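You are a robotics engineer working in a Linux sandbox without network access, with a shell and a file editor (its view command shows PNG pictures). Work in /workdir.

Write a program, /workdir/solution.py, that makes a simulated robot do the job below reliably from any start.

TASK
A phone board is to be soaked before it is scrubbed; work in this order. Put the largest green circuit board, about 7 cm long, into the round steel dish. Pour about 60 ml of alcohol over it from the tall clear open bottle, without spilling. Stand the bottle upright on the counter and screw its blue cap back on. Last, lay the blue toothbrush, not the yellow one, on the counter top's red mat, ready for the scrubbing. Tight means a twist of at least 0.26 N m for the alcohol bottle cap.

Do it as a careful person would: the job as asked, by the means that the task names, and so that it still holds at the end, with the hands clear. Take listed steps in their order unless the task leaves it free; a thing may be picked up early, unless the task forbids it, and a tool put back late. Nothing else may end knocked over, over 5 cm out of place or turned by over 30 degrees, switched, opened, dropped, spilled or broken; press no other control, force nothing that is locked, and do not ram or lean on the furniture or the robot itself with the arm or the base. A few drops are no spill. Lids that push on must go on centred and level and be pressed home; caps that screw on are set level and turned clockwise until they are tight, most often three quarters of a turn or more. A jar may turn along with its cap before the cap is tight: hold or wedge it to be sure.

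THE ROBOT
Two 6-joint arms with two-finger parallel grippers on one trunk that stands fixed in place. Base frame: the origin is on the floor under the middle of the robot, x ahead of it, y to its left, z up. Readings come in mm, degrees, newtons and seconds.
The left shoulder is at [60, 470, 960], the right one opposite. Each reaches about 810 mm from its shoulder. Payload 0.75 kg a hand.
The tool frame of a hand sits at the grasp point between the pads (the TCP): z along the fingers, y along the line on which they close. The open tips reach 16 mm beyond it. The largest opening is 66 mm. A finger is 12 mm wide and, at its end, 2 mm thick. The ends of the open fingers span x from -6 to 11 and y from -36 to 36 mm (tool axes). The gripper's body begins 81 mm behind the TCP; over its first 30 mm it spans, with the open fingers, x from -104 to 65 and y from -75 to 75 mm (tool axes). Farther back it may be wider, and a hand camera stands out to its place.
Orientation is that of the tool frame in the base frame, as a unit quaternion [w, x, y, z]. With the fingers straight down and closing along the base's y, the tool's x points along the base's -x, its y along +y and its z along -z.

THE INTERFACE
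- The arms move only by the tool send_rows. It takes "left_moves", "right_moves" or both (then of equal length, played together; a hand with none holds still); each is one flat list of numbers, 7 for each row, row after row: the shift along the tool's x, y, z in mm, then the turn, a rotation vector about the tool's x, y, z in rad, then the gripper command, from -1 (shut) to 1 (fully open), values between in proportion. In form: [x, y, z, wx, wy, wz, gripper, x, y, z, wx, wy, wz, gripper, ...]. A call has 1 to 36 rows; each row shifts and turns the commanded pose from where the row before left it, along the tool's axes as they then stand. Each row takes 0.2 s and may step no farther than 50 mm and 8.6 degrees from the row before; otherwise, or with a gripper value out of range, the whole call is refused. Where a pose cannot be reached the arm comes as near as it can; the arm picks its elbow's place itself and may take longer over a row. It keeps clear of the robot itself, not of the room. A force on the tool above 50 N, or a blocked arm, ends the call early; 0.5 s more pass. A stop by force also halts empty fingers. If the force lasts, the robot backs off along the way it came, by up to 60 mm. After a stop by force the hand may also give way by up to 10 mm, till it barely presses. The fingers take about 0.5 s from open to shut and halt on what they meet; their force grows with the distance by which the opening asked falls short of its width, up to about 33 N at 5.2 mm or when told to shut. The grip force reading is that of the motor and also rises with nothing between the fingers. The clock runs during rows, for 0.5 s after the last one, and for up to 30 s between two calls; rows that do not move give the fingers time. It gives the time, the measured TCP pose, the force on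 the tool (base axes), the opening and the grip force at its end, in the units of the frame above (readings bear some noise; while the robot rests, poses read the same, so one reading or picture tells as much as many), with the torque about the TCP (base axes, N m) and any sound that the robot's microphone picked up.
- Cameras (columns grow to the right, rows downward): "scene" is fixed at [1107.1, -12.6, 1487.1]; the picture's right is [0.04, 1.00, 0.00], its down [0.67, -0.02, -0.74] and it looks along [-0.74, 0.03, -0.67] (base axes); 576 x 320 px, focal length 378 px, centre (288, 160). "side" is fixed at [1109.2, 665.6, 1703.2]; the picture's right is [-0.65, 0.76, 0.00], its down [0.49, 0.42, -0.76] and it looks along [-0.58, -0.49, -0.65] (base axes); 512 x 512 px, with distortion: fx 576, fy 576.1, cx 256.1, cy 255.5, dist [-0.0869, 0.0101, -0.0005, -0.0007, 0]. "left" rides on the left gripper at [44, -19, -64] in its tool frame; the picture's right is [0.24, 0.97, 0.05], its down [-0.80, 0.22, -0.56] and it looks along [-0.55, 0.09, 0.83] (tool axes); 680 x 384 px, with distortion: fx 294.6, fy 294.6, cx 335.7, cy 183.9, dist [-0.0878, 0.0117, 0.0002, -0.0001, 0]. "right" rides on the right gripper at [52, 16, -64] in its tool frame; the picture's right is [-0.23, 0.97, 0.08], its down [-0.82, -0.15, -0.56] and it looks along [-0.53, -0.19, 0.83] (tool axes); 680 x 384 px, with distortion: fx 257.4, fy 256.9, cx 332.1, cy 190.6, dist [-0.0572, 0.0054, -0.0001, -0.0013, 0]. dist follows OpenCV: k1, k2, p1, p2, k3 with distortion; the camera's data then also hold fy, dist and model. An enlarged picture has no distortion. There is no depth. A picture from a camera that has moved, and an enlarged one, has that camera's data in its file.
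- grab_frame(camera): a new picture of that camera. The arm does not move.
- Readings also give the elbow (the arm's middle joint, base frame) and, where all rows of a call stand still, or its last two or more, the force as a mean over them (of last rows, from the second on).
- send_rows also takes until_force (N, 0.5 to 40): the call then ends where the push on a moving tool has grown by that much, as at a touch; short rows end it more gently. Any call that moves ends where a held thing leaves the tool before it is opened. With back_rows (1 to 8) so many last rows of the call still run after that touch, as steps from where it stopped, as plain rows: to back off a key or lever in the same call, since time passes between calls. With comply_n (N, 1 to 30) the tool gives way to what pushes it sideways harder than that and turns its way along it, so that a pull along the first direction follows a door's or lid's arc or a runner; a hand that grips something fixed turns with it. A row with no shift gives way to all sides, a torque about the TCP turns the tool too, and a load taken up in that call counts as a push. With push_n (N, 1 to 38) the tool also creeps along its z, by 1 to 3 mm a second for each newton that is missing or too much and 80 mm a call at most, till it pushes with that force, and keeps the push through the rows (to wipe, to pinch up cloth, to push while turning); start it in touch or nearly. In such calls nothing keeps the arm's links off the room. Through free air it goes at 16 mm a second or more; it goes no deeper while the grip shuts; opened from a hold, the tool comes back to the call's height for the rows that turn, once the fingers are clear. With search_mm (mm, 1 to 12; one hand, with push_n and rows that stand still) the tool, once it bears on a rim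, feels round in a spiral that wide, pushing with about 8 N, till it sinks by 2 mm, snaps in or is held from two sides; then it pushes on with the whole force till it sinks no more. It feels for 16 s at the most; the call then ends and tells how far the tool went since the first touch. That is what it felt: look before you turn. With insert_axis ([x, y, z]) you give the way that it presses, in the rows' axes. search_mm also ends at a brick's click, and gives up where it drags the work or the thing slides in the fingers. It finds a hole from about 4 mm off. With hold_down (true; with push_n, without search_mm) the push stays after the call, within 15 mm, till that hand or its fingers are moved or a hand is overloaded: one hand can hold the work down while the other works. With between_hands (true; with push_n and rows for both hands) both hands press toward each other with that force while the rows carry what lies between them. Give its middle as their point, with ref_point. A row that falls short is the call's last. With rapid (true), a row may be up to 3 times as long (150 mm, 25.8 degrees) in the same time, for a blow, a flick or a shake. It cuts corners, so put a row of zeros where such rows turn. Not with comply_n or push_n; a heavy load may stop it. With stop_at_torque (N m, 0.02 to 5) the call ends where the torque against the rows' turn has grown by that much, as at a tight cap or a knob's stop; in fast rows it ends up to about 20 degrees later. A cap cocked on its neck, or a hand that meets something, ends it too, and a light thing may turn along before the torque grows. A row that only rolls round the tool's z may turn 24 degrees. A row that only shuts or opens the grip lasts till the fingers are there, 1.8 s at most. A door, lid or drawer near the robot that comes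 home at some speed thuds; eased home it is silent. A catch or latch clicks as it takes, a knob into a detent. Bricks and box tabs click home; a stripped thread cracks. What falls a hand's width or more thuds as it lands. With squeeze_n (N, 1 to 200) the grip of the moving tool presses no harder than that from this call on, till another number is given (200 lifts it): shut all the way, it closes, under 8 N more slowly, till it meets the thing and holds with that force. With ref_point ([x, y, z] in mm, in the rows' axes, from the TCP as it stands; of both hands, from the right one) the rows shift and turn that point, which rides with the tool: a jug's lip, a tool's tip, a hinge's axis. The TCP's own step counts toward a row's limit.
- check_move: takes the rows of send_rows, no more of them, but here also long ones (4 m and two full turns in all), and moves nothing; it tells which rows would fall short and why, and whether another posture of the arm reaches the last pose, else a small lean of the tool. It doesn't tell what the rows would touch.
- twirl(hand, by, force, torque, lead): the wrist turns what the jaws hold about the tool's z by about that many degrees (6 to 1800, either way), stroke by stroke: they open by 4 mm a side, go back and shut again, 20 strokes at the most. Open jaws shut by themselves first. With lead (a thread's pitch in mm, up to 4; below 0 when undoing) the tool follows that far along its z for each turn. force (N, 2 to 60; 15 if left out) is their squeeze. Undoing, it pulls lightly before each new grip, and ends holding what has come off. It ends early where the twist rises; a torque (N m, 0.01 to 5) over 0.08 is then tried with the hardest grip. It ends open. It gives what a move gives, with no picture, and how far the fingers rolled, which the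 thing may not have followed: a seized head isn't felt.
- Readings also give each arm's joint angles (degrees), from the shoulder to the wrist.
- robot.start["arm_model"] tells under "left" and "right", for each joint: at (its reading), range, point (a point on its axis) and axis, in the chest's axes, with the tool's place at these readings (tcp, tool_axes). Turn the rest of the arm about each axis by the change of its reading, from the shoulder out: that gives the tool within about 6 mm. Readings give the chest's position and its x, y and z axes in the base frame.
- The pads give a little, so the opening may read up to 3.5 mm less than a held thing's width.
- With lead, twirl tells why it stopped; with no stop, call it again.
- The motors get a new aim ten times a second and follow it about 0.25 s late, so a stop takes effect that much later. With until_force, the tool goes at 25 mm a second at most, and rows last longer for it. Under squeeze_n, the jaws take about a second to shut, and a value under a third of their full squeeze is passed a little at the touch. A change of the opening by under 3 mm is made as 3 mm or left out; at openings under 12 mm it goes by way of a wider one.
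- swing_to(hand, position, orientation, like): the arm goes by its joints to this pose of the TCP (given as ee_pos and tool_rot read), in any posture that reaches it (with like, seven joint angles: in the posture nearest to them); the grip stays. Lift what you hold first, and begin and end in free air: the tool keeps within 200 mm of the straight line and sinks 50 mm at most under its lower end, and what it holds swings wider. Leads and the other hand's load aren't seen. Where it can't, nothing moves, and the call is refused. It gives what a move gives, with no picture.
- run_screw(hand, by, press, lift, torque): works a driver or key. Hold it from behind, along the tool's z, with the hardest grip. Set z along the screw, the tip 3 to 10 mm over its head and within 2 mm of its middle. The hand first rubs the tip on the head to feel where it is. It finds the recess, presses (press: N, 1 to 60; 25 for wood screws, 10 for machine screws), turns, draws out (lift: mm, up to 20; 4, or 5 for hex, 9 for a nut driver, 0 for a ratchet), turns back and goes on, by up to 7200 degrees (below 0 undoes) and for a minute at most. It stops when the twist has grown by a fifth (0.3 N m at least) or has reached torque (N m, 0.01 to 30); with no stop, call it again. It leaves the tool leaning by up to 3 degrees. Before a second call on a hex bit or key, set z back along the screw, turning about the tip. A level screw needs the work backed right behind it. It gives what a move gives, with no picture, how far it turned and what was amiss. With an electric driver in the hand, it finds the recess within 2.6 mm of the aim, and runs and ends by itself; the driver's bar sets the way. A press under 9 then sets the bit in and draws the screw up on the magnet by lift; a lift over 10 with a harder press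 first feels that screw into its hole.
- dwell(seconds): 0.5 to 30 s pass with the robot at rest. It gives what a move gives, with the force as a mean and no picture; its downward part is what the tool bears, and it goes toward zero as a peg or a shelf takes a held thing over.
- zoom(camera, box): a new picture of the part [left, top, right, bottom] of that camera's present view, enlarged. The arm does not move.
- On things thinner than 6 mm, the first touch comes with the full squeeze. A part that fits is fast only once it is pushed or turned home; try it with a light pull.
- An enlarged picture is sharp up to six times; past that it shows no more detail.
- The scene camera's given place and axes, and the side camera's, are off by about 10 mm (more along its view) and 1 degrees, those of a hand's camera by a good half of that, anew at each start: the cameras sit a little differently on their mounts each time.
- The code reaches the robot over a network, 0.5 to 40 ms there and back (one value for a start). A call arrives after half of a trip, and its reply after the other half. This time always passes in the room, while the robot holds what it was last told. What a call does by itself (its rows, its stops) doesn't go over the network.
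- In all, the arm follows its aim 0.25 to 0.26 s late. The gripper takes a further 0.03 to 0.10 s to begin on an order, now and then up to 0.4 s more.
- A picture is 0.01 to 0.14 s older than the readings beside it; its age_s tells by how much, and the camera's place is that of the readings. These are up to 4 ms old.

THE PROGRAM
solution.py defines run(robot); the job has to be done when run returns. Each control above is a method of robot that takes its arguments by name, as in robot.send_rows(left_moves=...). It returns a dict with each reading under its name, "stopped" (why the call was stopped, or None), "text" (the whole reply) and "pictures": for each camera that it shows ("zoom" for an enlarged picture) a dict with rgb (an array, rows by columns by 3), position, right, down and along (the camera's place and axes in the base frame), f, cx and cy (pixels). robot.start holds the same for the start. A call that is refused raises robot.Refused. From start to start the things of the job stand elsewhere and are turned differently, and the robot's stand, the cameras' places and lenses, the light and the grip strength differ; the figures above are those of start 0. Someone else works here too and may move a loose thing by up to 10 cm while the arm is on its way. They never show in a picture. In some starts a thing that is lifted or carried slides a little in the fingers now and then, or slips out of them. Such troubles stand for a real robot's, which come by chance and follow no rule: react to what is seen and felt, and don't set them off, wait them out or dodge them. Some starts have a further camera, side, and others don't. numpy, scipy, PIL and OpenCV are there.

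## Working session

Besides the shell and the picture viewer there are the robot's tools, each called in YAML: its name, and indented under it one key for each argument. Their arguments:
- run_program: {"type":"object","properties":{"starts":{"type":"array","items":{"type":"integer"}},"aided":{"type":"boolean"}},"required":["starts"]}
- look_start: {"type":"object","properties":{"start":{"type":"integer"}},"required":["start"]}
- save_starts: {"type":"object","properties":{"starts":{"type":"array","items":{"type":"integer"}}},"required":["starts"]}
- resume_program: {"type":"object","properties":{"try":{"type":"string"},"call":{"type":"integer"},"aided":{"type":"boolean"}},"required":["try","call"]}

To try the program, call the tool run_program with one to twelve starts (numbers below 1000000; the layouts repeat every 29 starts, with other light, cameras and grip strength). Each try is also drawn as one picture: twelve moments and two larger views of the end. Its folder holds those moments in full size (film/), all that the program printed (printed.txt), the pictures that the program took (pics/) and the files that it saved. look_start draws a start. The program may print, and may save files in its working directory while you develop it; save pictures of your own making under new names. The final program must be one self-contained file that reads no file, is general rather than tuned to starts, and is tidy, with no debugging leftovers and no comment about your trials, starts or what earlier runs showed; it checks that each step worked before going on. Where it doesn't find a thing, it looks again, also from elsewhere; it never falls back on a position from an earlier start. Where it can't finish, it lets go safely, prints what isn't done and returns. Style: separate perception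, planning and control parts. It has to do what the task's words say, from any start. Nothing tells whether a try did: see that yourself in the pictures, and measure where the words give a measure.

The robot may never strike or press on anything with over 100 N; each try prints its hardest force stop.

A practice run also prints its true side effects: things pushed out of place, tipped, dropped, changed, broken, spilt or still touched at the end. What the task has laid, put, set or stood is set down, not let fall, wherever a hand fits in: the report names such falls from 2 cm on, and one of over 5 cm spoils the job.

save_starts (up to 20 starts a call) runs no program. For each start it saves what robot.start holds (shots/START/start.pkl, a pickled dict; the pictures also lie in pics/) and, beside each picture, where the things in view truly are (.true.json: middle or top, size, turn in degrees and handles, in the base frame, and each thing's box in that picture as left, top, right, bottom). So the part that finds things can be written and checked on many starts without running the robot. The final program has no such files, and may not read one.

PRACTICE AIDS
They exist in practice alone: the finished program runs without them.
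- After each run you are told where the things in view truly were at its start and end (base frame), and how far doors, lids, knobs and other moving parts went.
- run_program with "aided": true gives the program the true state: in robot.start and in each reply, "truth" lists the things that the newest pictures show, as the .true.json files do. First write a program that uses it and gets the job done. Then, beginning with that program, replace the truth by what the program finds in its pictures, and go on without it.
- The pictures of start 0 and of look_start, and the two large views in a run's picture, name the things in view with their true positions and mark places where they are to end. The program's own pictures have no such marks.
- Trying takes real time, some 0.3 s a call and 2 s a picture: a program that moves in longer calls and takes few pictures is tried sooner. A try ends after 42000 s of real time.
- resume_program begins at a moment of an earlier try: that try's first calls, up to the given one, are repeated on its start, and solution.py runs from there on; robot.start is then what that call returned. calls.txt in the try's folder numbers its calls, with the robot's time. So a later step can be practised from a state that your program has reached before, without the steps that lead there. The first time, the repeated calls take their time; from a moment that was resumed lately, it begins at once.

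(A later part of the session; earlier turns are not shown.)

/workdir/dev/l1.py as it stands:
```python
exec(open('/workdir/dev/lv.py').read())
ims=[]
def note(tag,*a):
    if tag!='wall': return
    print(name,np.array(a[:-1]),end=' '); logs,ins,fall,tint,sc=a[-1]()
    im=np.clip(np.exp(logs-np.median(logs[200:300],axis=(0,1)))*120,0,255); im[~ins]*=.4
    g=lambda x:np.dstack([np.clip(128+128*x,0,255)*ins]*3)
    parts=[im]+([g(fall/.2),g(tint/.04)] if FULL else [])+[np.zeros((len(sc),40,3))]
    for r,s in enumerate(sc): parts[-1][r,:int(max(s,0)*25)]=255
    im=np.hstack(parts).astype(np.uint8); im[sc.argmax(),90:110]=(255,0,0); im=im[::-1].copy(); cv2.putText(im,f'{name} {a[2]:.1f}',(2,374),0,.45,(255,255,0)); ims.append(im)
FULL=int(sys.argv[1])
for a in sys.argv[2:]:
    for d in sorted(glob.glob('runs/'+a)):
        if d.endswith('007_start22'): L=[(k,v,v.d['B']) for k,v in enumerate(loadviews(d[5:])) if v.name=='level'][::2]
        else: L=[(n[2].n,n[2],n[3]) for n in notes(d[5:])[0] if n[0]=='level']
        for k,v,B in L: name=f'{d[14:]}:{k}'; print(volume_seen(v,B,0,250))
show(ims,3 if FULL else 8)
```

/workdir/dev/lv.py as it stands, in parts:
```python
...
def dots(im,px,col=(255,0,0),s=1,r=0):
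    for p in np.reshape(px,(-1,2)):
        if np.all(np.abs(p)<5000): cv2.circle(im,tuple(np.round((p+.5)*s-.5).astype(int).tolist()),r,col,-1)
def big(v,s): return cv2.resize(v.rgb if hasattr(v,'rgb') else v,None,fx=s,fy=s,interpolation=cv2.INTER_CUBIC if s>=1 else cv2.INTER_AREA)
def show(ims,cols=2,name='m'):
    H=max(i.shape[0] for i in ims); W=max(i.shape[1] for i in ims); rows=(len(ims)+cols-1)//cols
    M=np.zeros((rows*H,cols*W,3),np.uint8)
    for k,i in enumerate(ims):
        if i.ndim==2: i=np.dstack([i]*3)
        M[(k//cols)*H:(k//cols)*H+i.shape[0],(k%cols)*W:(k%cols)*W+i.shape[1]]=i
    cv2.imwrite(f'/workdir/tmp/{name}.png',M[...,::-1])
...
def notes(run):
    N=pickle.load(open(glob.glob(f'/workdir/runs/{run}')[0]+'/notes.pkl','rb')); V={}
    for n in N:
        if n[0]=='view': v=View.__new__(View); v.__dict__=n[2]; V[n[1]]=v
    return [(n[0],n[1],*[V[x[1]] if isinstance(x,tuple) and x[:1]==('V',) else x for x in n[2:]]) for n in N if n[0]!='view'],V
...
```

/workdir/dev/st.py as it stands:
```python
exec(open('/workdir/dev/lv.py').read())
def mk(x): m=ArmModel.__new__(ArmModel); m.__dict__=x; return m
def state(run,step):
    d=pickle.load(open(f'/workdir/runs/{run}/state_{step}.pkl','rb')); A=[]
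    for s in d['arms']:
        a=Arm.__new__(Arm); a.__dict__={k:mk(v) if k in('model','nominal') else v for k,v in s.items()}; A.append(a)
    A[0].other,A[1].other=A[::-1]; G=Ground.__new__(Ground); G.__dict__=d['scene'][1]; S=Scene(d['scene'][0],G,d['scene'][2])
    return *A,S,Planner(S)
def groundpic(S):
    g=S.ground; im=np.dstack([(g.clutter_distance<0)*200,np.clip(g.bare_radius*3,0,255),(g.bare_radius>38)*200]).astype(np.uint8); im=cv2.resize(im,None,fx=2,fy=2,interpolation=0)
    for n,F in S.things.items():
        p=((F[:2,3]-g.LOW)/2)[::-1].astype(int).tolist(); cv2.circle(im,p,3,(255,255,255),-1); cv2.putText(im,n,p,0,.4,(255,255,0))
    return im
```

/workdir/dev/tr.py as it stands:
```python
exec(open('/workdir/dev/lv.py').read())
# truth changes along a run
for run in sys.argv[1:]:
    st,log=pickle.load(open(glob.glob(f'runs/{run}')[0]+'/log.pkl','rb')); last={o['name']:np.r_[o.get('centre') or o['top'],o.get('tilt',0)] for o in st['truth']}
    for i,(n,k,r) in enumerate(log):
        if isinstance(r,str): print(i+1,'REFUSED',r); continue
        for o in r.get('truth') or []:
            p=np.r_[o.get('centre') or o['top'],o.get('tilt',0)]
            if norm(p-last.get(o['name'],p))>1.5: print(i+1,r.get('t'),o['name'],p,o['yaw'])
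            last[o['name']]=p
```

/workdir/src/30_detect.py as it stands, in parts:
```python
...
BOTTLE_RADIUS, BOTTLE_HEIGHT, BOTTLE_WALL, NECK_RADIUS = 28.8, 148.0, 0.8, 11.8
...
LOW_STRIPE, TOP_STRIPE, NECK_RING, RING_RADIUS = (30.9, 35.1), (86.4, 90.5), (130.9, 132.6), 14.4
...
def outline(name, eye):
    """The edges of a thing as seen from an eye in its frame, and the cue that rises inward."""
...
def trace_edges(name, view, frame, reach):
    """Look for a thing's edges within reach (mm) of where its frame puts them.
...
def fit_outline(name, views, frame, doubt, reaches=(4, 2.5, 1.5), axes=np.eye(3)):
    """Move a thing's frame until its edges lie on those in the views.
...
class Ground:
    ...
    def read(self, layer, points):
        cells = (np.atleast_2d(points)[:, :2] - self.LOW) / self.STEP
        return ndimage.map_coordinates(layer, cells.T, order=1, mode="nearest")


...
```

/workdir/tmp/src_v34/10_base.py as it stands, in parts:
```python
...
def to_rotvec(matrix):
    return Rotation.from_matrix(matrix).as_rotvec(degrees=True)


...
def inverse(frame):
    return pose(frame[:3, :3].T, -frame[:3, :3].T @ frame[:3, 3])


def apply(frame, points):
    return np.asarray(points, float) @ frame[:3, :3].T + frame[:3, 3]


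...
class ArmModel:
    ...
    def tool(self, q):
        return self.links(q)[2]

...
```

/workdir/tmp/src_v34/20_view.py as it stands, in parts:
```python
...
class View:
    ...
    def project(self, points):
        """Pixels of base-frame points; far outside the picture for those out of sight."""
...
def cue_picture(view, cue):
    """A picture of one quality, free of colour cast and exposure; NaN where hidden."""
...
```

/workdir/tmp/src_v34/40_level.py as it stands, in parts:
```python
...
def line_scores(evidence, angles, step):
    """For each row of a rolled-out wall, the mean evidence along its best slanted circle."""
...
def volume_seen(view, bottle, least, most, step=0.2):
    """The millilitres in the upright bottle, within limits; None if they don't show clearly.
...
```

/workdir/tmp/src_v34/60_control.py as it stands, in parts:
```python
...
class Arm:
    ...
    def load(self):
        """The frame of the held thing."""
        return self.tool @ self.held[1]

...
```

View /workdir/tmp/m.png

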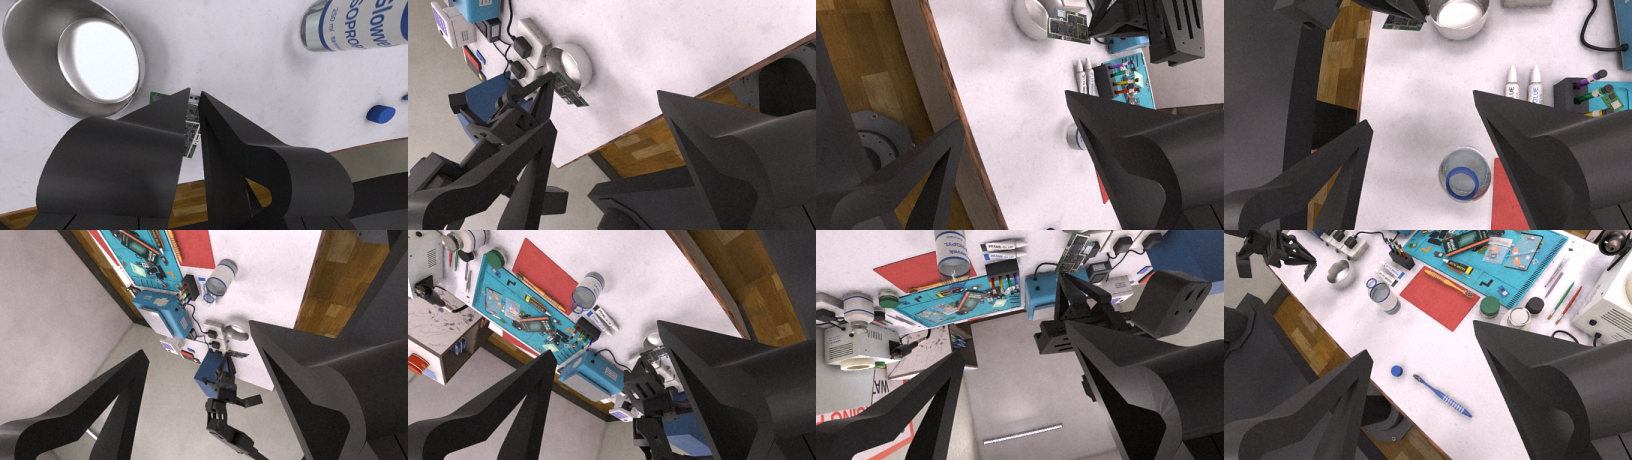

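```bash
cd /workdir && export OMP_NUM_THREADS=1; for s in 118 119; do sed -n '/step put/,/step pour/p' runs/037_start$s/notes.txt | grep -v -E " (touch|creep|fingers|in dish) " | cut -c1-100; python dev/tr.py 037_start$s | grep board | head -12; done
```

```text
52 92.0 step put_board_in_dish 
55 118.6 confirm board 0.17 0.95 [ 1.  -0.6  1.8] 1.75 V55
65 134.5 hold board 7.60
67 139.3 TROUBLE the left arm stopped: stopped in row 9 (left hand): the held thing left the tool; t
77 152.5 confirm dish inf 0.99 [ 0.6 -0.1  0. ] 0.00 V77
77 152.5 share edge 0.03 V77
82 163.7 locate board 2 0.87 1.00 [419.7 236.9 777. ] 120.00
85 172.8 confirm board 0.22 0.95 [ 0.7 -1.7  1.2] 1.31 V85
95 190.5 hold board 7.60
96 192.5 TROUBLE the left arm stopped: stopped in row 6 (left hand): the held thing left the tool; t
106 205.3 confirm dish inf 1.00 [-0.2 -0.1  0. ] 0.00 V106
106 205.3 share edge 0.04 V106
111 218.1 locate board 2 0.87 1.00 [420.8 236.4 777. ] 120.00
114 228.8 confirm board 0.26 0.96 [ 1.4 -1.5  1. ] 0.65 V114
128 252.5 hold board 7.60
131 257.4 confirm dish inf 1.00 [-0.1 -0.4  0. ] 0.00 V131
135 262.1 confirm dish inf 1.00 [ 0.2 -0.2  0. ] 0.00 V135
136 265.1 lowered [0.1 0.3 0.2] 15.99 
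136 265.1 true [ 5.  5. -5.] 16 0
141 271.9 confirm dish inf 0.97 [-0.1  0.3  0. ] 0.00 V141
141 271.9 share edge 0.76 V141
141 271.9 step pour_alcohol 
63 131.2 donor board [350. 353. 779.   0.] 123.0
66 136.4 donor board [347. 353. 803.   0.] 123.0
67 139.3 donor board [425. 233. 779.   0.] 121.0
95 190.5 donor board [428. 234. 779.   0.] 118.0
128 252.5 donor board [430. 231. 779.   0.] 117.0
129 254.5 donor board [429. 232. 804.   0.] 117.0
130 257.4 donor board [459. 108. 853.  17.] 118.0
132 259.0 donor board [460. 113. 846.  16.] 119.0
133 260.6 donor board [456. 111. 839.  16.] 118.0
134 262.1 donor board [455. 109. 834.  16.] 118.0
136 265.1 donor board [455. 109. 794.  16.] 118.0
137 266.4 donor board [456. 108. 783.   0.] 118.0
52 92.8 step put_board_in_dish 
55 118.8 confirm board 0.19 0.95 [-9.5  2.   3.3] 67.06 V55
55 118.8 TROUBLE the board isn't where it was Trouble
63 136.6 locate board 2 0.67 1.00 [274.  266.  772.9] 162.00
66 147.2 confirm board 0.05 0.98 [-1.9  0.6  3.1] 1.38 V66
77 164.6 hold board 0.00
77 164.6 TROUBLE the left hand missed the board Trouble
84 174.2 confirm board -0.09 0.21 [ -5.8 -13.5   0.4] 68.54 V84
84 174.2 TROUBLE the board isn't where it was Trouble
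92 192.0 locate board 2 0.86 1.00 [282.1 338.6 772.9] 120.00
95 200.2 confirm board 0.15 0.98 [-0.3 -1.   3.3] 4.14 V95
106 219.5 hold board 7.70
109 224.7 confirm dish inf 0.75 [ 0.8 -1.1  0. ] 0.00 V109
113 229.4 confirm dish inf 0.86 [ 1.8 -0.8  0. ] 0.00 V113
114 232.4 lowered [ 1.4 -0.9  1.5] 15.94 
114 232.4 true [ 7.  4. -6.] 16 0
119 239.5 confirm dish inf 1.00 [-1.6  1.4  0. ] 0.00 V119
119 239.5 share edge 0.76 V119
119 239.5 step pour_alcohol 
68 151.1 donor board [289. 340. 775.   0.] 124.0
107 221.5 donor board [289. 338. 800.   0.] 123.0
108 224.7 donor board [347. 129. 846.  16.] 119.0
110 226.3 donor board [351. 128. 840.  16.] 120.0
111 227.8 donor board [350. 128. 834.  16.] 119.0
112 229.4 donor board [349. 127. 829.  16.] 119.0
114 232.4 donor board [351. 127. 789.  16.] 119.0
115 233.7 donor board [350. 127. 779.   0.] 118.0
```

```bash
cd /workdir && export OMP_NUM_THREADS=1; grep -B4 -A1 TROUB runs/037_start120/notes.txt | cut -c1-100 | head -14; grep -E "wall|top|true tilt|POURED" runs/037_start120/notes.txt | cut -c1-100; echo; grep -B3 -A1 TROUB runs/037_start127/notes.txt | cut -c1-100; grep wall runs/037_start122/notes.txt | cut -c1-60 | tr '\n' ';'
```

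```text
108 209.4 POURED 125.12 87.29 90.64 90.93 11.00 
110 213.1 fingers bottle 0.86 [ 0.2 -0.2  0.1] [ 0.   0.1 -0. ] V110
111 213.1 confirm dish inf 0.93 [0.3 0.3 0. ] 0.00 V111
115 223.4 fingers bottle 0.88 [-0.2  0.6  0. ] [-0.1  0.   0.1] V115
115 223.4 TROUBLE OpenCV(4.12.0) /io/opencv/modules/imgproc/src/imgwarp.cpp:1703: error: (-215:Asser
 error
--
121 232.1 fingers bottle 0.87 [ 0.2 -0.1 -0.3] [-0.  0.  0.] V121
125 240.1 fingers bottle 0.86 [-0.3 -0.4 -0. ] [ 0.  -0.  -0.1] V125
126 240.1 confirm dish inf 0.99 [0.3 0.1 0. ] 0.00 V126
130 250.3 fingers bottle 0.89 [ 0.2 -0.  -0. ] [-0.  0.  0.] V130
130 250.3 TROUBLE OpenCV(4.12.0) /io/opencv/modules/imgproc/src/imgwarp.cpp:1703: error: (-215:Asser
 error
--
96 185.0 wall 0.81 86.40 125.12 1.29 0.94 
104 199.5 top 90.93 90.93 
104 199.5 true tilt 91 [824.0, 885.0] [370.0, -17.0, 854.0] [369.5 -12.8 853.2]
108 209.4 wall 0.84 86.20 90.64 0.99 0.71 
108 209.4 POURED 125.12 87.29 90.64 90.93 11.00 
145 277.2 top 93.87 93.86 
145 277.2 true tilt 94 [821.0, 890.0] [370.0, -16.0, 855.0] [370.  -12.2 854.7]
149 287.1 wall 0.84 86.40 70.93 0.94 0.68 
149 287.1 POURED 90.64 65.08 70.93 93.86 14.50 
156 299.6 top 94.08 94.11 
156 299.6 true tilt 94 [821.0, 890.0] [370.0, -17.0, 855.0] [369.7 -12.9 854.6]
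160 309.8 wall 0.86 86.40 70.44 0.87 0.53 
160 309.8 POURED 70.93 65.00 70.44 94.11 21.00 
167 323.4 top 95.74 95.95 
167 323.4 true tilt 96 [820.0, 895.0] [371.0, -16.0, 857.0] [371.  -12.3 856.4]
172 335.3 wall 0.87 86.40 70.44 0.88 0.68 
172 335.3 POURED 70.44 64.32 70.44 95.95 33.00 
180 350.9 top 98.09 98.06 
180 350.9 true tilt 98 [818.0, 898.0] [371.0, -16.0, 858.0] [370.6 -12.2 857. ]
184 361.2 wall 0.85 86.40 70.44 0.84 0.62 
184 361.2 POURED 70.44 65.13 70.44 98.06 44.50 
200 390.3 top 98.09 97.94 
200 390.3 true tilt 98 [816.0, 896.0] [371.0, -17.0, 856.0] [370.9 -13.2 855.2]
204 400.7 wall 0.82 86.40 69.95 0.86 0.62 
204 400.7 POURED 70.44 65.39 69.95 97.94 44.50 
264 504.8 roll 324.50 105.60 [366.6 -68.  934.1] 28.30 -0.15 stopped in row 29 (right hand): the tor

96 184.1 level V96 [393.6 -29.6 791.5]
96 184.1 wall 0.87 86.20 165.02 1.12 0.72 
98 185.8 fingers bottle 0.82 [-0.  -0.2  0.1] [-0.   0.1  0.1] V98
99 187.4 TROUBLE the right arm doesn't reach Trouble
103 194.6 fingers bottle 0.85 [-0.2  0.2 -0.2] [-0.  -0.2  0.1] V103
105 196.6 fingers bottle 0.77 [-0.  -0.1 -0. ] [ 0.1  0.1 -0.2] V105
109 204.0 fingers bottle 0.80 [ 0.2 -0.1  0. ] [ 0.   0.  -0.1] V109
110 205.7 TROUBLE the right arm doesn't reach Trouble
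114 212.8 fingers bottle 0.78 [ 0.1 -0.9 -1. ] [ 0.1  0.4 -0.4] V114
116 214.8 fingers bottle 0.82 [0.2 1.  0.7] [-0.1 -0.4  0.5] V116
120 222.2 fingers bottle 0.84 [-0.1  0.2  0.1] [-0.   0.1  0.1] V120
120 222.2 TROUBLE the right arm doesn't reach Trouble
124 229.7 fingers bottle 0.82 [0.  0.1 0.2] [-0.   0.1  0.1] V124
93 181.4 wall 0.88 86.80 60.10 0.51 0.06 ;95 183.9 wall 0.81 85.40 200.00 0.51 0.18 ;97 189.9 wall 0.89 85.20 168.96 0.52 0.08 ;107 212.2 wall 0.74 86.40 200.00 0.45 0.04 ;110 221.3 wall 0.92 85.80 200.00 0.42 0.04 ;112 223.9 wall 0.88 86.60 60.10 0.58 0.23 ;122 242.5 wall 0.77 85.40 200.00 0.37 0.03 ;125 253.9 wall 0.89 85.00 169.95 0.58 0.09 ;127 259.7 wall 0.91 86.80 168.96 0.59 0.24 ;137 275.9 wall 0.81 85.80 200.00 0.47 0.11 ;139 280.1 wall 0.72 86.00 200.00 0.45 0.01 ;141 282.1 wall 0.78 85.60 65.02 0.43 0.04 ;151 304.4 wall 0.87 84.80 169.45 0.58 0.34 ;162 326.7 wall 0.87 85.00 128.08 1.06 0.85 ;173 348.8 wall 0.88 85.00 111.33 0.70 0.41 ;
```

```bash
cd /workdir && export OMP_NUM_THREADS=1; python dev/l1.py 0 037_start120 037_start123 037_start128 037_start131 037_start118 037_start121 | cut -c1-70
```

```text
120:96 [  0.81  86.4  125.12   1.29   0.94] 125.12083893305172
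120:108 [ 0.84 86.2  90.64  0.99  0.71] 90.63871796725029
120:149 [ 0.84 86.4  70.93  0.94  0.68] 70.93464884393516
120:160 [ 0.86 86.4  70.44  0.87  0.53] 70.44204711585229
120:172 [ 0.87 86.4  70.44  0.88  0.55] 70.44204711585229
120:184 [ 0.85 86.4  70.44  0.84  0.52] 70.44204711585229
120:204 [ 0.82 86.4  69.95  0.86  0.53] 69.9494453877694
123:94 [  0.9   86.2  123.15   1.56   1.24] 123.15043202072022
123:105 [ 0.88 86.2  83.25  0.62  0.35] 83.24969204600713
123:116 [ 0.88 86.2  74.88  0.66  0.22] None
123:118 [ 0.9  86.2  74.38  0.8   0.19] None
123:120 [ 0.74 86.2  63.55  1.07  0.11] None
128:93 [  0.87  84.8  122.17   1.11   0.76] 122.16522856455447
128:106 [ 0.81 85.2  78.82  0.67  0.34] 78.81627649326119
128:118 [ 0.86 85.2  68.47  1.17  0.88] 68.47164020352075
128:130 [ 0.85 84.2  65.52  0.85  0.27] 65.51602983502349
131:93 [ 0.93 86.   53.2   0.7   0.14] None
131:105 [  0.93  86.   118.72   0.98   0.3 ] 118.71701646797429
131:116 [  0.96  86.2  109.85   0.85   0.39] 109.85018536248252
131:128 [ 0.93 86.   98.03  0.75  0.62] 98.02774388849343
118:156 [  0.88  85.8  126.6    1.57   1.13] 126.59864411730034
118:168 [ 0.89 86.   94.09  1.5   0.99] 94.08693006383042
118:181 [ 0.89 86.   69.46  1.49  0.82] 69.45684365968656
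121:97 [  0.86  86.2  171.92   1.24   0.87] 171.9180031009251
121:108 [  0.85  86.   120.19   1.12   0.6 ] 120.19482165222298
121:119 [  0.86  86.   112.81   1.13   0.66] 112.8057957309798
```

View /workdir/tmp/m.png

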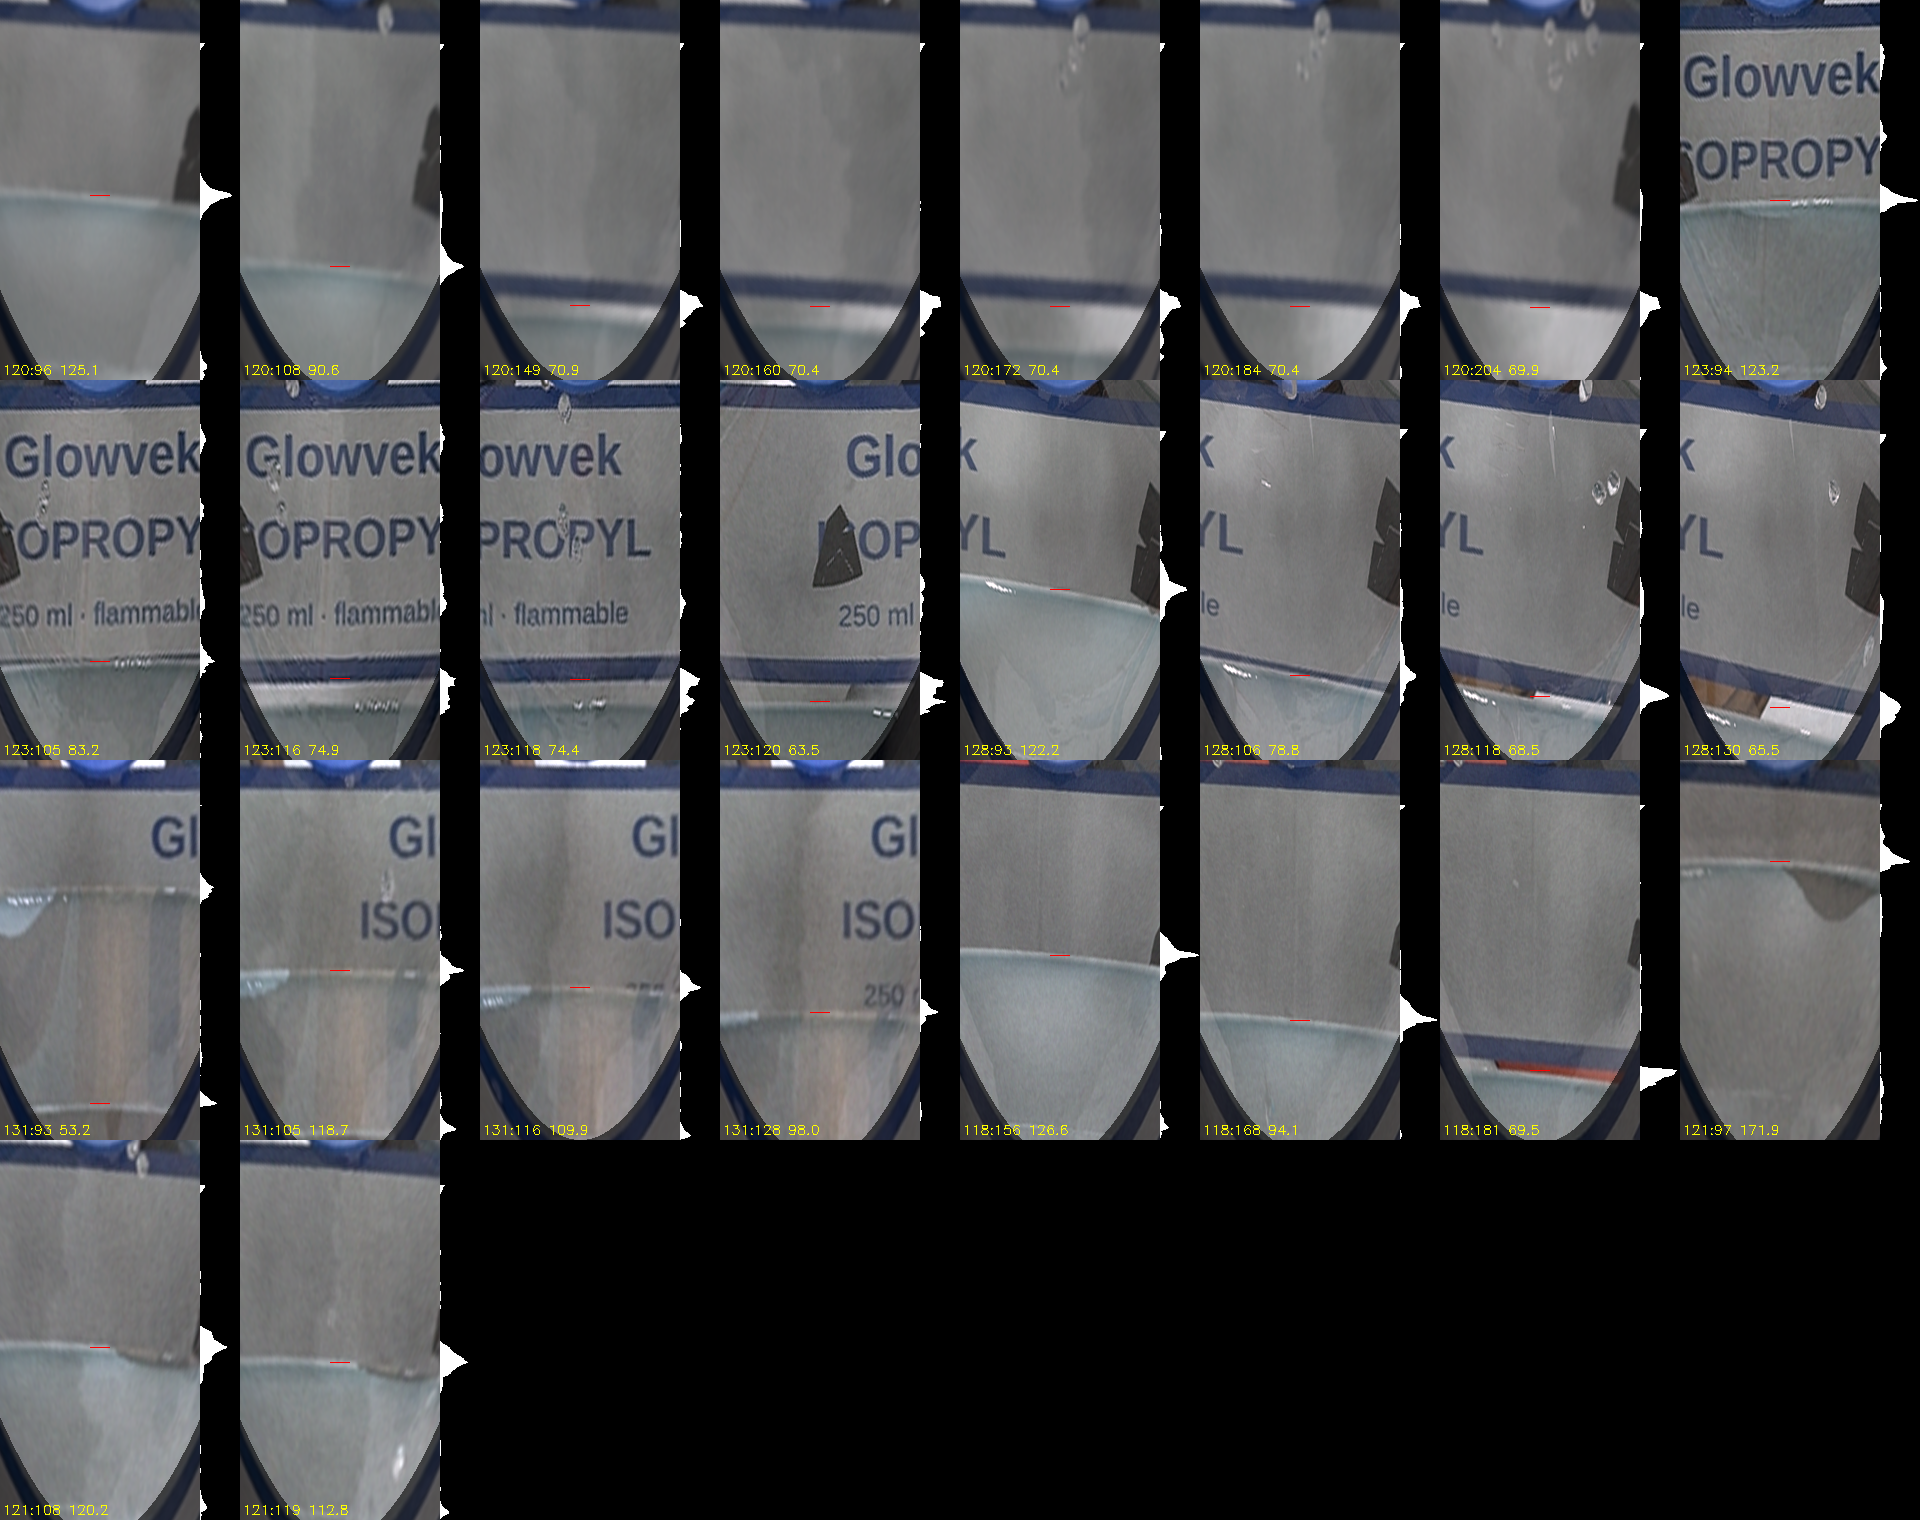

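```bash
cd /workdir && export OMP_NUM_THREADS=1; sed -n '/level V93/,/step stand/p' runs/037_start131/notes.txt | grep -E "fingers|top|true tilt" | cut -c1-100;  sed -n '/level V97/,/POURED/p' runs/037_start121/notes.txt | grep -E "fingers|top|true tilt" | cut -c1-100; cat > tmp/a.py <<'EOF'
exec(open('/workdir/dev/st.py').read())
st,log=pickle.load(open(f'runs/037_start127/log.pkl','rb'))
for i in (91,94,108,119,127,128,131,134): r=log[i-1][2]; print(i,r.get('right_joint angles'))
N,V=notes('037_start122')
show([cv2.resize(V[k].rgb,(300,380)) for k in (93,95,97,151)],4,'n')
EOF
python tmp/a.py; python dev/l1.py 0 037_start122 >/dev/null; python -c "
import cv2,numpy as np
a=cv2.imread('tmp/m.png')[:380]; b=cv2.imread('tmp/n.png'); cv2.imwrite('tmp/m.png',np.vstack([a[:,:1200],b]))"
```

```text
95 186.6 fingers bottle 0.91 [0.3 0.2 0.6] [-0.1  1.1  0.2] V95
98 190.6 fingers bottle 0.84 [ 0.3  1.8 -2.9] [ 0.1 -1.8 -0.3] V98
100 196.1 top 87.32 87.49 
100 196.1 true tilt 88 [805.0, 890.0] [321.0, -62.0, 847.0] [312.5 -62.4 850.4]
103 205.6 fingers bottle 0.88 [-0.6 -1.6  3.1] [ 0.1  0.4 -0.2] V103
107 210.5 fingers bottle 0.92 [ 0.7 -0.2 -0.3] [-0.1  1.4  0.5] V107
110 214.8 fingers bottle 0.81 [ 0.4 -0.6 -0.3] [ 0.   0.5 -0. ] V110
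112 219.4 top 89.26 89.61 
112 219.4 true tilt 88 [809.0, 893.0] [322.0, -63.0, 851.0] [312.1 -62.9 851.2]
115 229.1 fingers bottle 0.85 [-0.6  0.1 -0.5] [ 0.  -1.3 -0.1] V115
118 232.7 fingers bottle 0.94 [0.3 0.3 0.8] [-0.   0.7  0.1] V118
121 236.9 fingers bottle 0.85 [-0.2 -0.   0.1] [-0.   0.3  0.1] V121
123 241.7 top 90.79 90.80 
123 241.7 true tilt 90 [811.0, 891.0] [322.0, -64.0, 851.0] [312.6 -63.3 851.4]
126 251.4 fingers bottle 0.87 [-0.3 -0.2 -0.7] [ 0.  -1.1 -0.1] V126
99 193.1 fingers bottle 0.91 [-0.4 -0.1  0.1] [-0.  -0.2  0. ] V99
102 197.0 fingers bottle 0.77 [ 0.7  0.1 -0.6] [ 0.   0.1 -0. ] V102
104 202.6 top 86.09 86.03 
104 202.6 true tilt 87 [799.0, 885.0] [374.0, -25.0, 842.0] [374.4 -22.9 845. ]
107 212.4 fingers bottle 0.89 [-0.  -0.2  0.5] [-0.   0.2  0.1] V107
91 None
94 [49.4, 32.7, 0.0, 114.8, -16.1, -39.2, 7.9]
108 [49.4, 32.7, 0.0, 115.3, -16.8, -39.5, 8.1]
119 [49.6, 32.6, 0.0, 115.0, -15.5, -39.7, 7.3]
127 [49.4, 32.6, 0.0, 115.1, -16.2, -39.6, 7.5]
128 [49.4, 32.6, 0.0, 115.0, -16.2, -39.6, 7.5]
131 None
134 None
```

View /workdir/tmp/m.png

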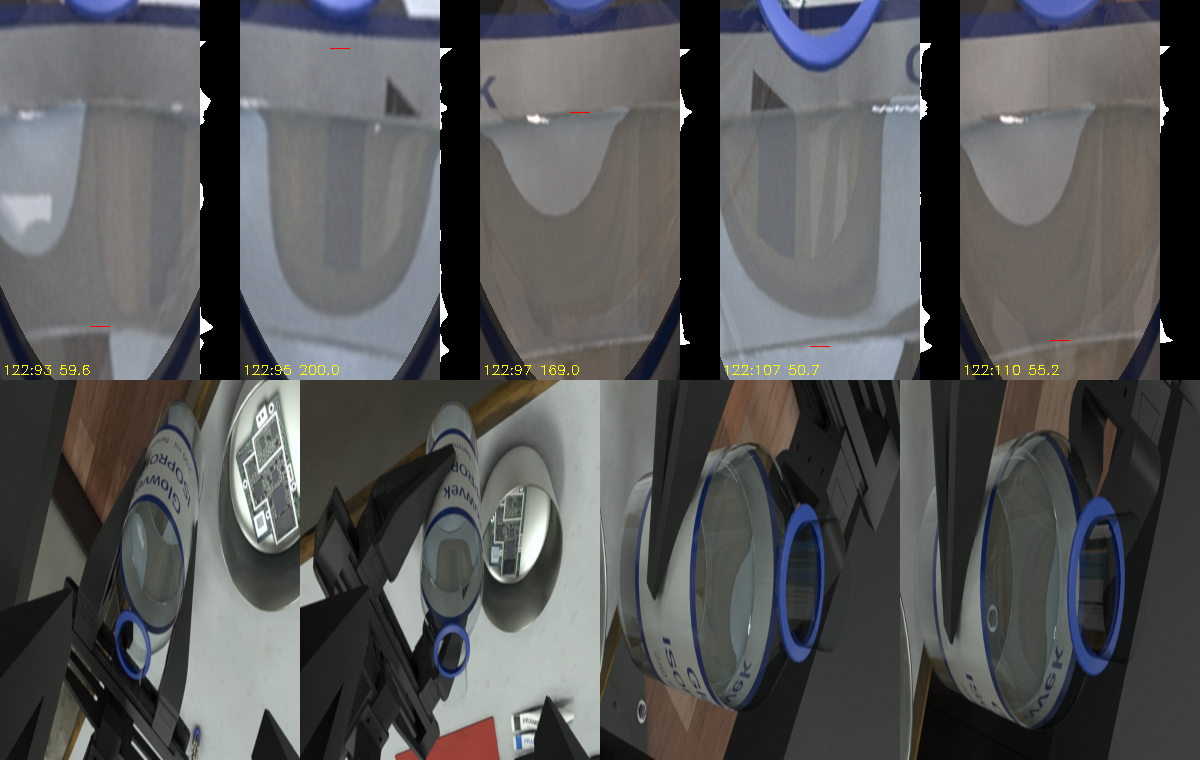

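```bash
cd /workdir && export OMP_NUM_THREADS=1; cat > tmp/a.py <<'EOF'
exec(open('/workdir/dev/st.py').read())
run='037_start131'
L,R,S,P=state(run,'stand_bottle'); N,V=notes(run); ims=[]
for k in (95,98,103,110):
    v=V[k]; tool=R.model.tool(v.q); F=tool@R.held[1]
    for d in ([5,1,5,.7,6,.7],[2,1,2,.7,1,.7]):
        G,s=fit_outline('bottle',[v],F,d,(6,3,1.5),tool[:3,:3]); print(k,round(s,2),(inverse(tool)@(G-F)@[0,0,70,1])[:3],to_rotvec(G[:3,:3]@F[:3,:3].T)@tool[:3,:3])
    im=big(v,1.2).copy(); _,e=outline('bottle',apply(inverse(F),v.eye)); dots(im,v.project(apply(F,e[:,0])),(255,0,0),1.2,1); dots(im,trace_edges('bottle',v,F,3)[1],(0,255,0),1.2,1); ims.append(im)
show(ims)
EOF
python tmp/a.py
```

```text
95 0.89 [0.67 0.16 0.56] [-0.01  1.07  0.04]
95 0.89 [0.58 0.17 0.61] [-0.    0.94  0.01]
98 0.73 [ 1.05  0.33 -1.93] [ 0.1  -0.17 -0.28]
98 0.72 [ 1.03  0.35 -1.75] [ 0.1  -0.06 -0.27]
103 0.83 [ 0.69 -0.35 -0.49] [-0.02  0.34  0.06]
103 0.83 [ 0.65 -0.33 -0.41] [-0.01  0.32  0.03]
110 0.75 [ 1.07  0.11 -1.25] [ 0.04  0.4  -0.11]
110 0.75 [ 0.96  0.27 -1.41] [ 0.08  0.08 -0.22]
```

View /workdir/tmp/m.png

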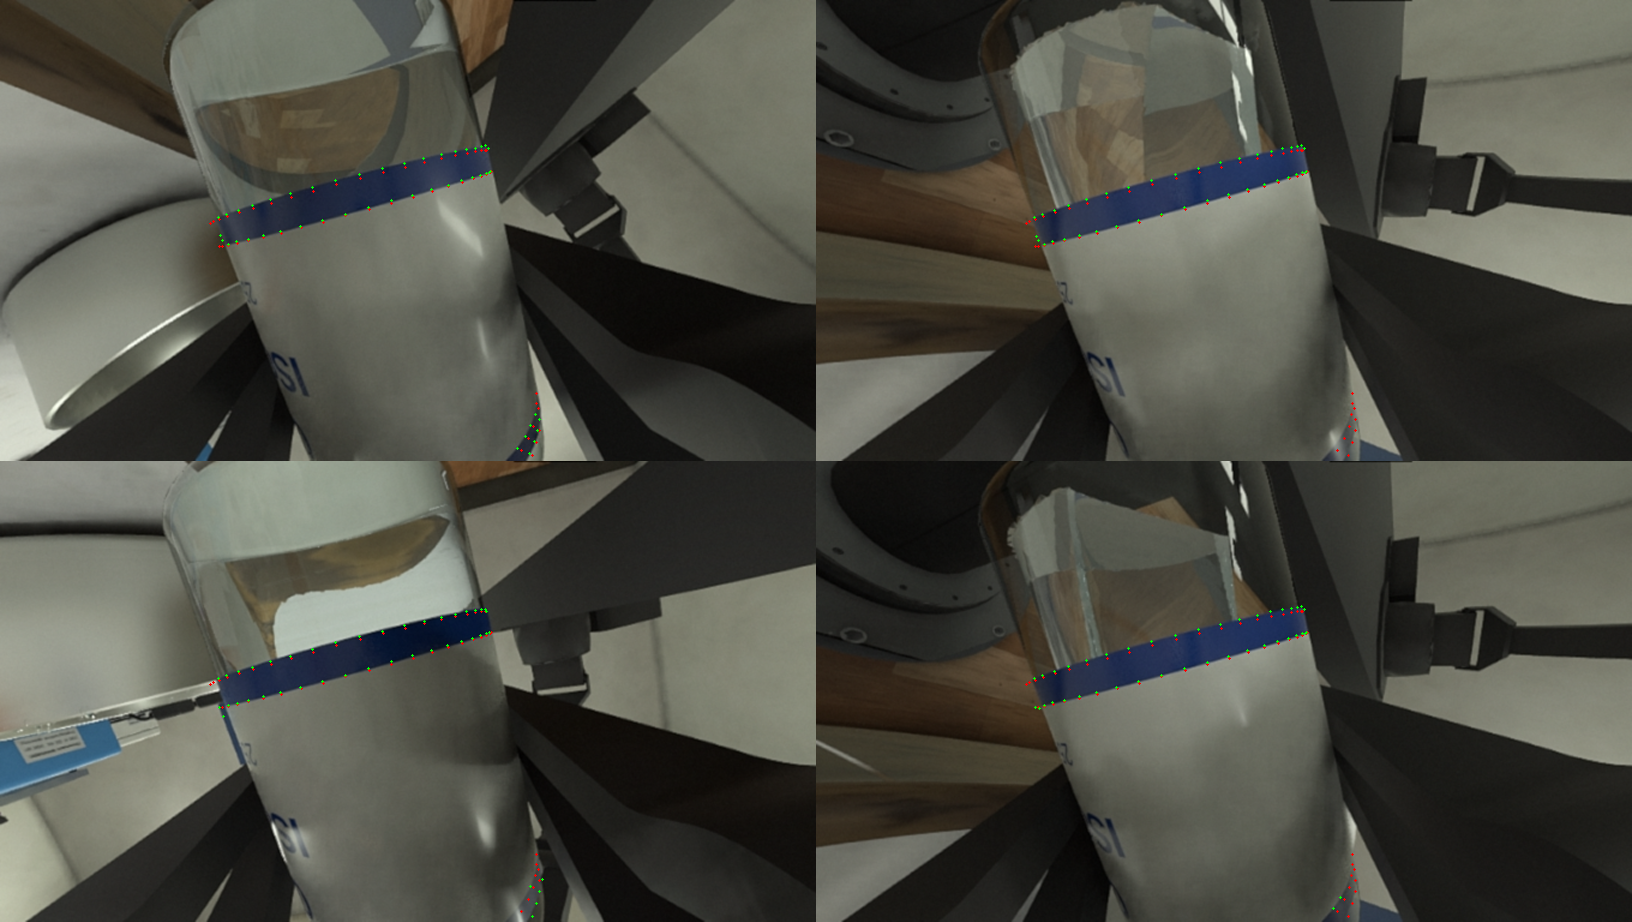

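```bash
cd /workdir && export OMP_NUM_THREADS=1; sed -n '/step put/,/step pour/p' runs/037_start118/notes.txt | grep -E " (touch|creep|hold) " | cut -d' ' -f1,3- | cut -c1-50 | tr '\n' ';'; echo; grep fingers runs/037_start118/notes.txt | cut -d' ' -f5- | cut -c1-42 | tr '\n' ';'; echo; grep -h "confirm board" runs/03[4-7]*/notes.txt | awk '{print $5","$6}' | sort -n | tr '\n' ' '; cat > tmp/a.py <<'EOF'
exec(open('/workdir/dev/st.py').read())
st,log=pickle.load(open(f'runs/037_start118/log.pkl','rb'))
for i in (65,66,67,95,96,97,128,129,130): r=log[i-1][2]; print(i,r.get('left_finger_gap'),r.get('left_finger_force'),[l for l in r['text'].split('\n') if 'ound' in l or 'heard' in l])
D=[]
def note(tag,*a):
    if tag=='wall': D.append((name,a[1],a[2],a[4],*a[-1]()[:2]))
for d in sorted(glob.glob('runs/0[1-3]*')):
    try: N=notes(d[5:])[0]
    except Exception: continue
    for n in N:
        if n[0]=='level' and isinstance(n[2],View) and len(n)>3 and np.shape(n[3])==(4,4): name=f'{d[5:8]}_{d[14:]}:{n[2].n}'; volume_seen(n[2],n[3],78,195)
    cue_picture.cache_clear()
pickle.dump(D,open('tmp/walls.pkl','wb')); print(len(D))
EOF
python tmp/a.py
```

```text
60 creep 0 [ 0.2  0.1 -0.3] 0.52;61 touch 0 [-0.7  0.8  0.2] 7.90;62 touch 2 [-0.   0.5 -0.1] 11.10;63 touch 4 [ 1.8 -0.4 -0.4] 17.60;65 hold board 7.60;90 creep 0 [ 0.2  0.5 -0.1] 0.20;91 touch 0 [1.  0.4 0.5] 5.80;92 touch 2 [ 1.   0.3 -1. ] 7.40;93 touch 4 [ 1.   0.3 -1.1] 8.60;95 hold board 7.60;123 creep 2 [ 0.2  0.1 -0.8] 0.11;124 touch 0 [0.1 0.1 0. ] 5.60;125 touch 2 [ 0.2  0.  -0.8] 7.50;126 touch 4 [ 1.5 -0.5 -0.9] 10.20;128 hold board 7.60;134 creep 0 [-0.1 -0.3 -1.4] 0.11;
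0.90 [-0.2 -0.4  0.7] [ 0.   0.1 -0.1] V15;0.86 [0.1 0.1 0.4] [ 0.  -0.1  0. ] V153;0.81 [ 0.1  0.1 -0.2] [-0.   0.1  0. ] V15;0.83 [ 0.2 -0.  -0.1] [-0.   0.3  0.1] V16;0.87 [-0.2 -0.1  0.2] [ 0.1 -0.2 -0.2] V16;0.82 [-0.1  0.2  0. ] [ 0.  -0.2 -0. ] V17;0.78 [ 0.3 -0.4 -0.2] [-0.   0.3  0.1] V17;0.87 [ 0.1  0.2 -0.2] [ 0.  -0.2 -0.1] V17;0.87 [-0.2 -0.2  0.2] [-0.  -0.1  0.1] V18;0.88 [-0.1  0.2 -0.2] [ 0. -0. -0.] V185;0.95 [-0.6 -0.7  1.9] [0. 0. 0.] V219;
-0.19,0.00 -0.17,0.04 -0.09,0.21 -0.09,0.25 0.04,0.98 0.05,0.98 0.05,1.00 0.06,1.00 0.08,1.00 0.10,0.99 0.11,1.00 0.12,0.95 0.15,0.93 0.15,0.98 0.15,0.99 0.16,0.96 0.17,0.95 0.19,0.95 0.19,1.00 0.20,0.92 0.22,0.95 0.23,0.93 0.23,0.95 0.24,0.95 0.26,0.96 0.27,0.89 0.27,0.94 0.28,0.92 0.28,0.94 0.28,0.94 0.30,0.90 0.31,0.92 0.32,0.91 0.32,0.95 0.32,0.95 0.33,0.93 0.34,0.95 0.34,0.95 65 7.6 25.5 []
66 7.6 25.0 []
67 0.0 16.1 []
95 7.6 23.8 []
96 0.0 21.6 []
97 0.0 21.5 []
128 7.6 25.1 []
129 7.6 24.9 []
130 7.6 24.7 []
89
```

```bash
cd /workdir && export OMP_NUM_THREADS=1; cat > tmp/a.py <<'EOF'
exec(open('/workdir/dev/st.py').read())
D=pickle.load(open('tmp/walls.pkl','rb')); step=.2
angles, heights = np.arange(-50, 50, 0.5), np.arange(16, 92, step)
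def drop(picture, mm, columns): return -ndimage.gaussian_filter(picture, (mm / step, columns), (1, 0)) / step
def read(stripe,logs,ins,mode):
    light = ndimage.gaussian_filter(logs.mean(2), 1)
    volumes = (heights + TOP_STRIPE[0] - stripe - 2) * np.pi * (BOTTLE_RADIUS - BOTTLE_WALL) ** 2 / 1000
    un = cv2.morphologyEx(light, cv2.MORPH_CLOSE, cv2.getStructuringElement(cv2.MORPH_ELLIPSE, (15, 15)))
    a=drop(un, 0.4, 2); t=drop(logs @ [-1, 1.4, -0.4], 1, 4)
    if mode==0: ev=np.clip(a/.12,-1,1)+np.clip(t/.025,-1,1)
    if mode==1: ev=np.clip(a/.08,-1,1)+np.clip(t/.025,0,1)
    if mode==2: ev=np.clip(a/.08,-1,1)+np.clip(np.abs(t)/.025,0,1)
    if mode==3: ev=np.clip(a/.08,-1,1)+np.clip(drop(logs @ [-1, 1.4, -0.4], .6, 6)/.03,-1,1)
    s=line_scores(np.where(ins,ev,np.nan),angles,step)
    s*=(s==ndimage.maximum_filter1d(s,25))&(78<volumes)&(volumes<195)&(heights<stripe-3)
    o=np.sort(s); return volumes[s.argmax()],o[-1],o[-1]-o[-2]
for name,stripe,vol,mar,logs,ins in D:
    r=np.array([read(stripe,logs,ins,m) for m in range(4)])
    if r[:,2].min()<.45 or np.ptp(r[:,0])>2: print(name,*r)
EOF
python tmp/a.py | tr -s ' '
```

```text
023_21:113 [136.94 0.14 0.02] [112.81 0.19 0.03] [154.68 0.23 0.02] [78.32 1.48 1.24]
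025_10:97 [125.12 0.92 0.5 ] [125.12 0.94 0.14] [175.86 1.18 0.24] [125.12 0.89 0.45]
025_10:99 [131.03 0.75 0.4 ] [131.03 0.78 0.15] [181.28 0.86 0.08] [131.03 0.71 0.29]
025_10:113 [121.18 0.43 0.39] [121.18 0.49 0.46] [116.25 0.66 0.61] [121.67 0.44 0.35]
025_10:115 [92.12 0.27 0.06] [92.61 0.35 0.06] [95.56 0.4 0.02] [92.61 0.3 0.14]
025_10:117 [174.38 0.52 0.06] [154.68 0.59 0.01] [154.68 0.72 0.12] [173.89 0.56 0.1 ]
025_13:122 [102.46 0.94 0.87] [101.97 1.04 0.93] [102.46 1.05 0.32] [101.97 0.88 0.78]
025_9:146 [127.09 0.27 0.03] [127.09 0.32 0.01] [134.48 0.34 0. ] [127.58 0.36 0.2 ]
035_13:109 [92.12 0.72 0.61] [92.12 0.85 0.69] [92.12 0.87 0.42] [92.12 0.71 0.51]
037_118:181 [99.51 0.09 0.01] [95.56 0.16 0.02] [87.68 0.24 0.03] [88.67 0.16 0.01]
037_120:149 [107.88 0.08 0.04] [107.88 0.12 0.06] [107.88 0.13 0.01] [108.37 0.11 0.06]
037_120:160 [118.22 0.04 0. ] [117.73 0.07 0. ] [89.65 0.12 0.02] [122.66 0.07 0. ]
037_120:172 [107.39 0.09 0.06] [107.88 0.13 0.08] [108.86 0.14 0.08] [107.88 0.14 0.08]
037_120:184 [108.37 0.07 0.03] [104.43 0.11 0.06] [103.94 0.14 0. ] [108.37 0.11 0.04]
037_120:204 [122.17 0.15 0.11] [120.69 0.21 0.13] [120.69 0.24 0.12] [121.18 0.19 0.13]
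037_121:108 [120.19 1.12 1.04] [120.19 1.2 1.11] [120.19 1.21 0.39] [120.19 1.1 0.99]
037_121:119 [112.81 1.13 1.05] [112.81 1.2 1.1 ] [112.81 1.2 0.43] [112.81 1.11 1.01]
037_122:93 [170.93 0.45 0.28] [170.93 0.54 0.12] [161.57 0.58 0.02] [170.93 0.53 0.25]
037_122:95 [170.44 0.31 0.21] [170.93 0.31 0.11] [170.93 0.32 0.03] [170.93 0.22 0.09]
037_122:97 [168.96 0.52 0.47] [168.96 0.49 0.41] [168.96 0.49 0.38] [168.96 0.53 0.49]
037_122:107 [168.47 0.32 0.22] [171.43 0.32 0.13] [171.43 0.34 0.04] [170.93 0.24 0.09]
037_122:110 [168.96 0.39 0.36] [169.45 0.35 0.06] [161.57 0.37 0.02] [169.45 0.34 0.28]
037_122:112 [168.47 0.31 0.28] [160.59 0.45 0.12] [160.59 0.66 0.32] [172.41 0.32 0.06]
037_122:122 [170.93 0.34 0.23] [171.43 0.37 0.15] [171.43 0.38 0.06] [171.43 0.29 0.14]
037_122:125 [169.95 0.58 0.41] [169.95 0.63 0.42] [169.95 0.63 0.34] [169.45 0.51 0.33]
037_122:137 [171.43 0.2 0.14] [171.43 0.22 0.03] [158.62 0.34 0.12] [171.92 0.14 0.04]
037_122:139 [167.98 0.3 0.19] [165.02 0.27 0.06] [155.66 0.32 0.02] [166.99 0.2 0.03]
037_122:141 [169.95 0.39 0.32] [170.44 0.39 0.27] [170.44 0.4 0.09] [170.44 0.33 0.21]
037_122:151 [169.45 0.58 0.41] [169.95 0.65 0.45] [169.95 0.65 0.43] [169.45 0.53 0.31]
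037_122:173 [111.33 0.7 0.49] [111.33 0.77 0.53] [111.33 0.78 0.35] [111.33 0.67 0.45]
037_123:105 [83.25 0.62 0.35] [83.25 0.59 0.23] [83.25 0.59 0.2 ] [83.74 0.4 0.06]
037_123:116 [111.82 0.31 0.1 ] [111.82 0.4 0.05] [155.17 0.43 0.02] [111.82 0.38 0.07]
037_123:118 [111.82 0.27 0.15] [111.82 0.34 0.02] [88.67 0.48 0.12] [111.33 0.34 0.19]
037_123:120 [121.18 0.24 0.17] [121.67 0.29 0.16] [121.67 0.32 0.15] [122.17 0.31 0.01]
037_128:106 [78.82 0.67 0.51] [79.31 0.72 0.54] [79.31 0.72 0.49] [79.31 0.66 0.45]
037_128:118 [116.75 0.18 0. ] [116.75 0.21 0.05] [116.75 0.23 0.04] [109.85 0.22 0.09]
037_128:130 [115.76 0.18 0.12] [115.76 0.22 0.06] [115.76 0.24 0.02] [114.78 0.22 0.07]
037_131:128 [98.03 0.75 0.68] [98.52 0.86 0.52] [98.52 0.86 0.24] [98.03 0.82 0.71]
```

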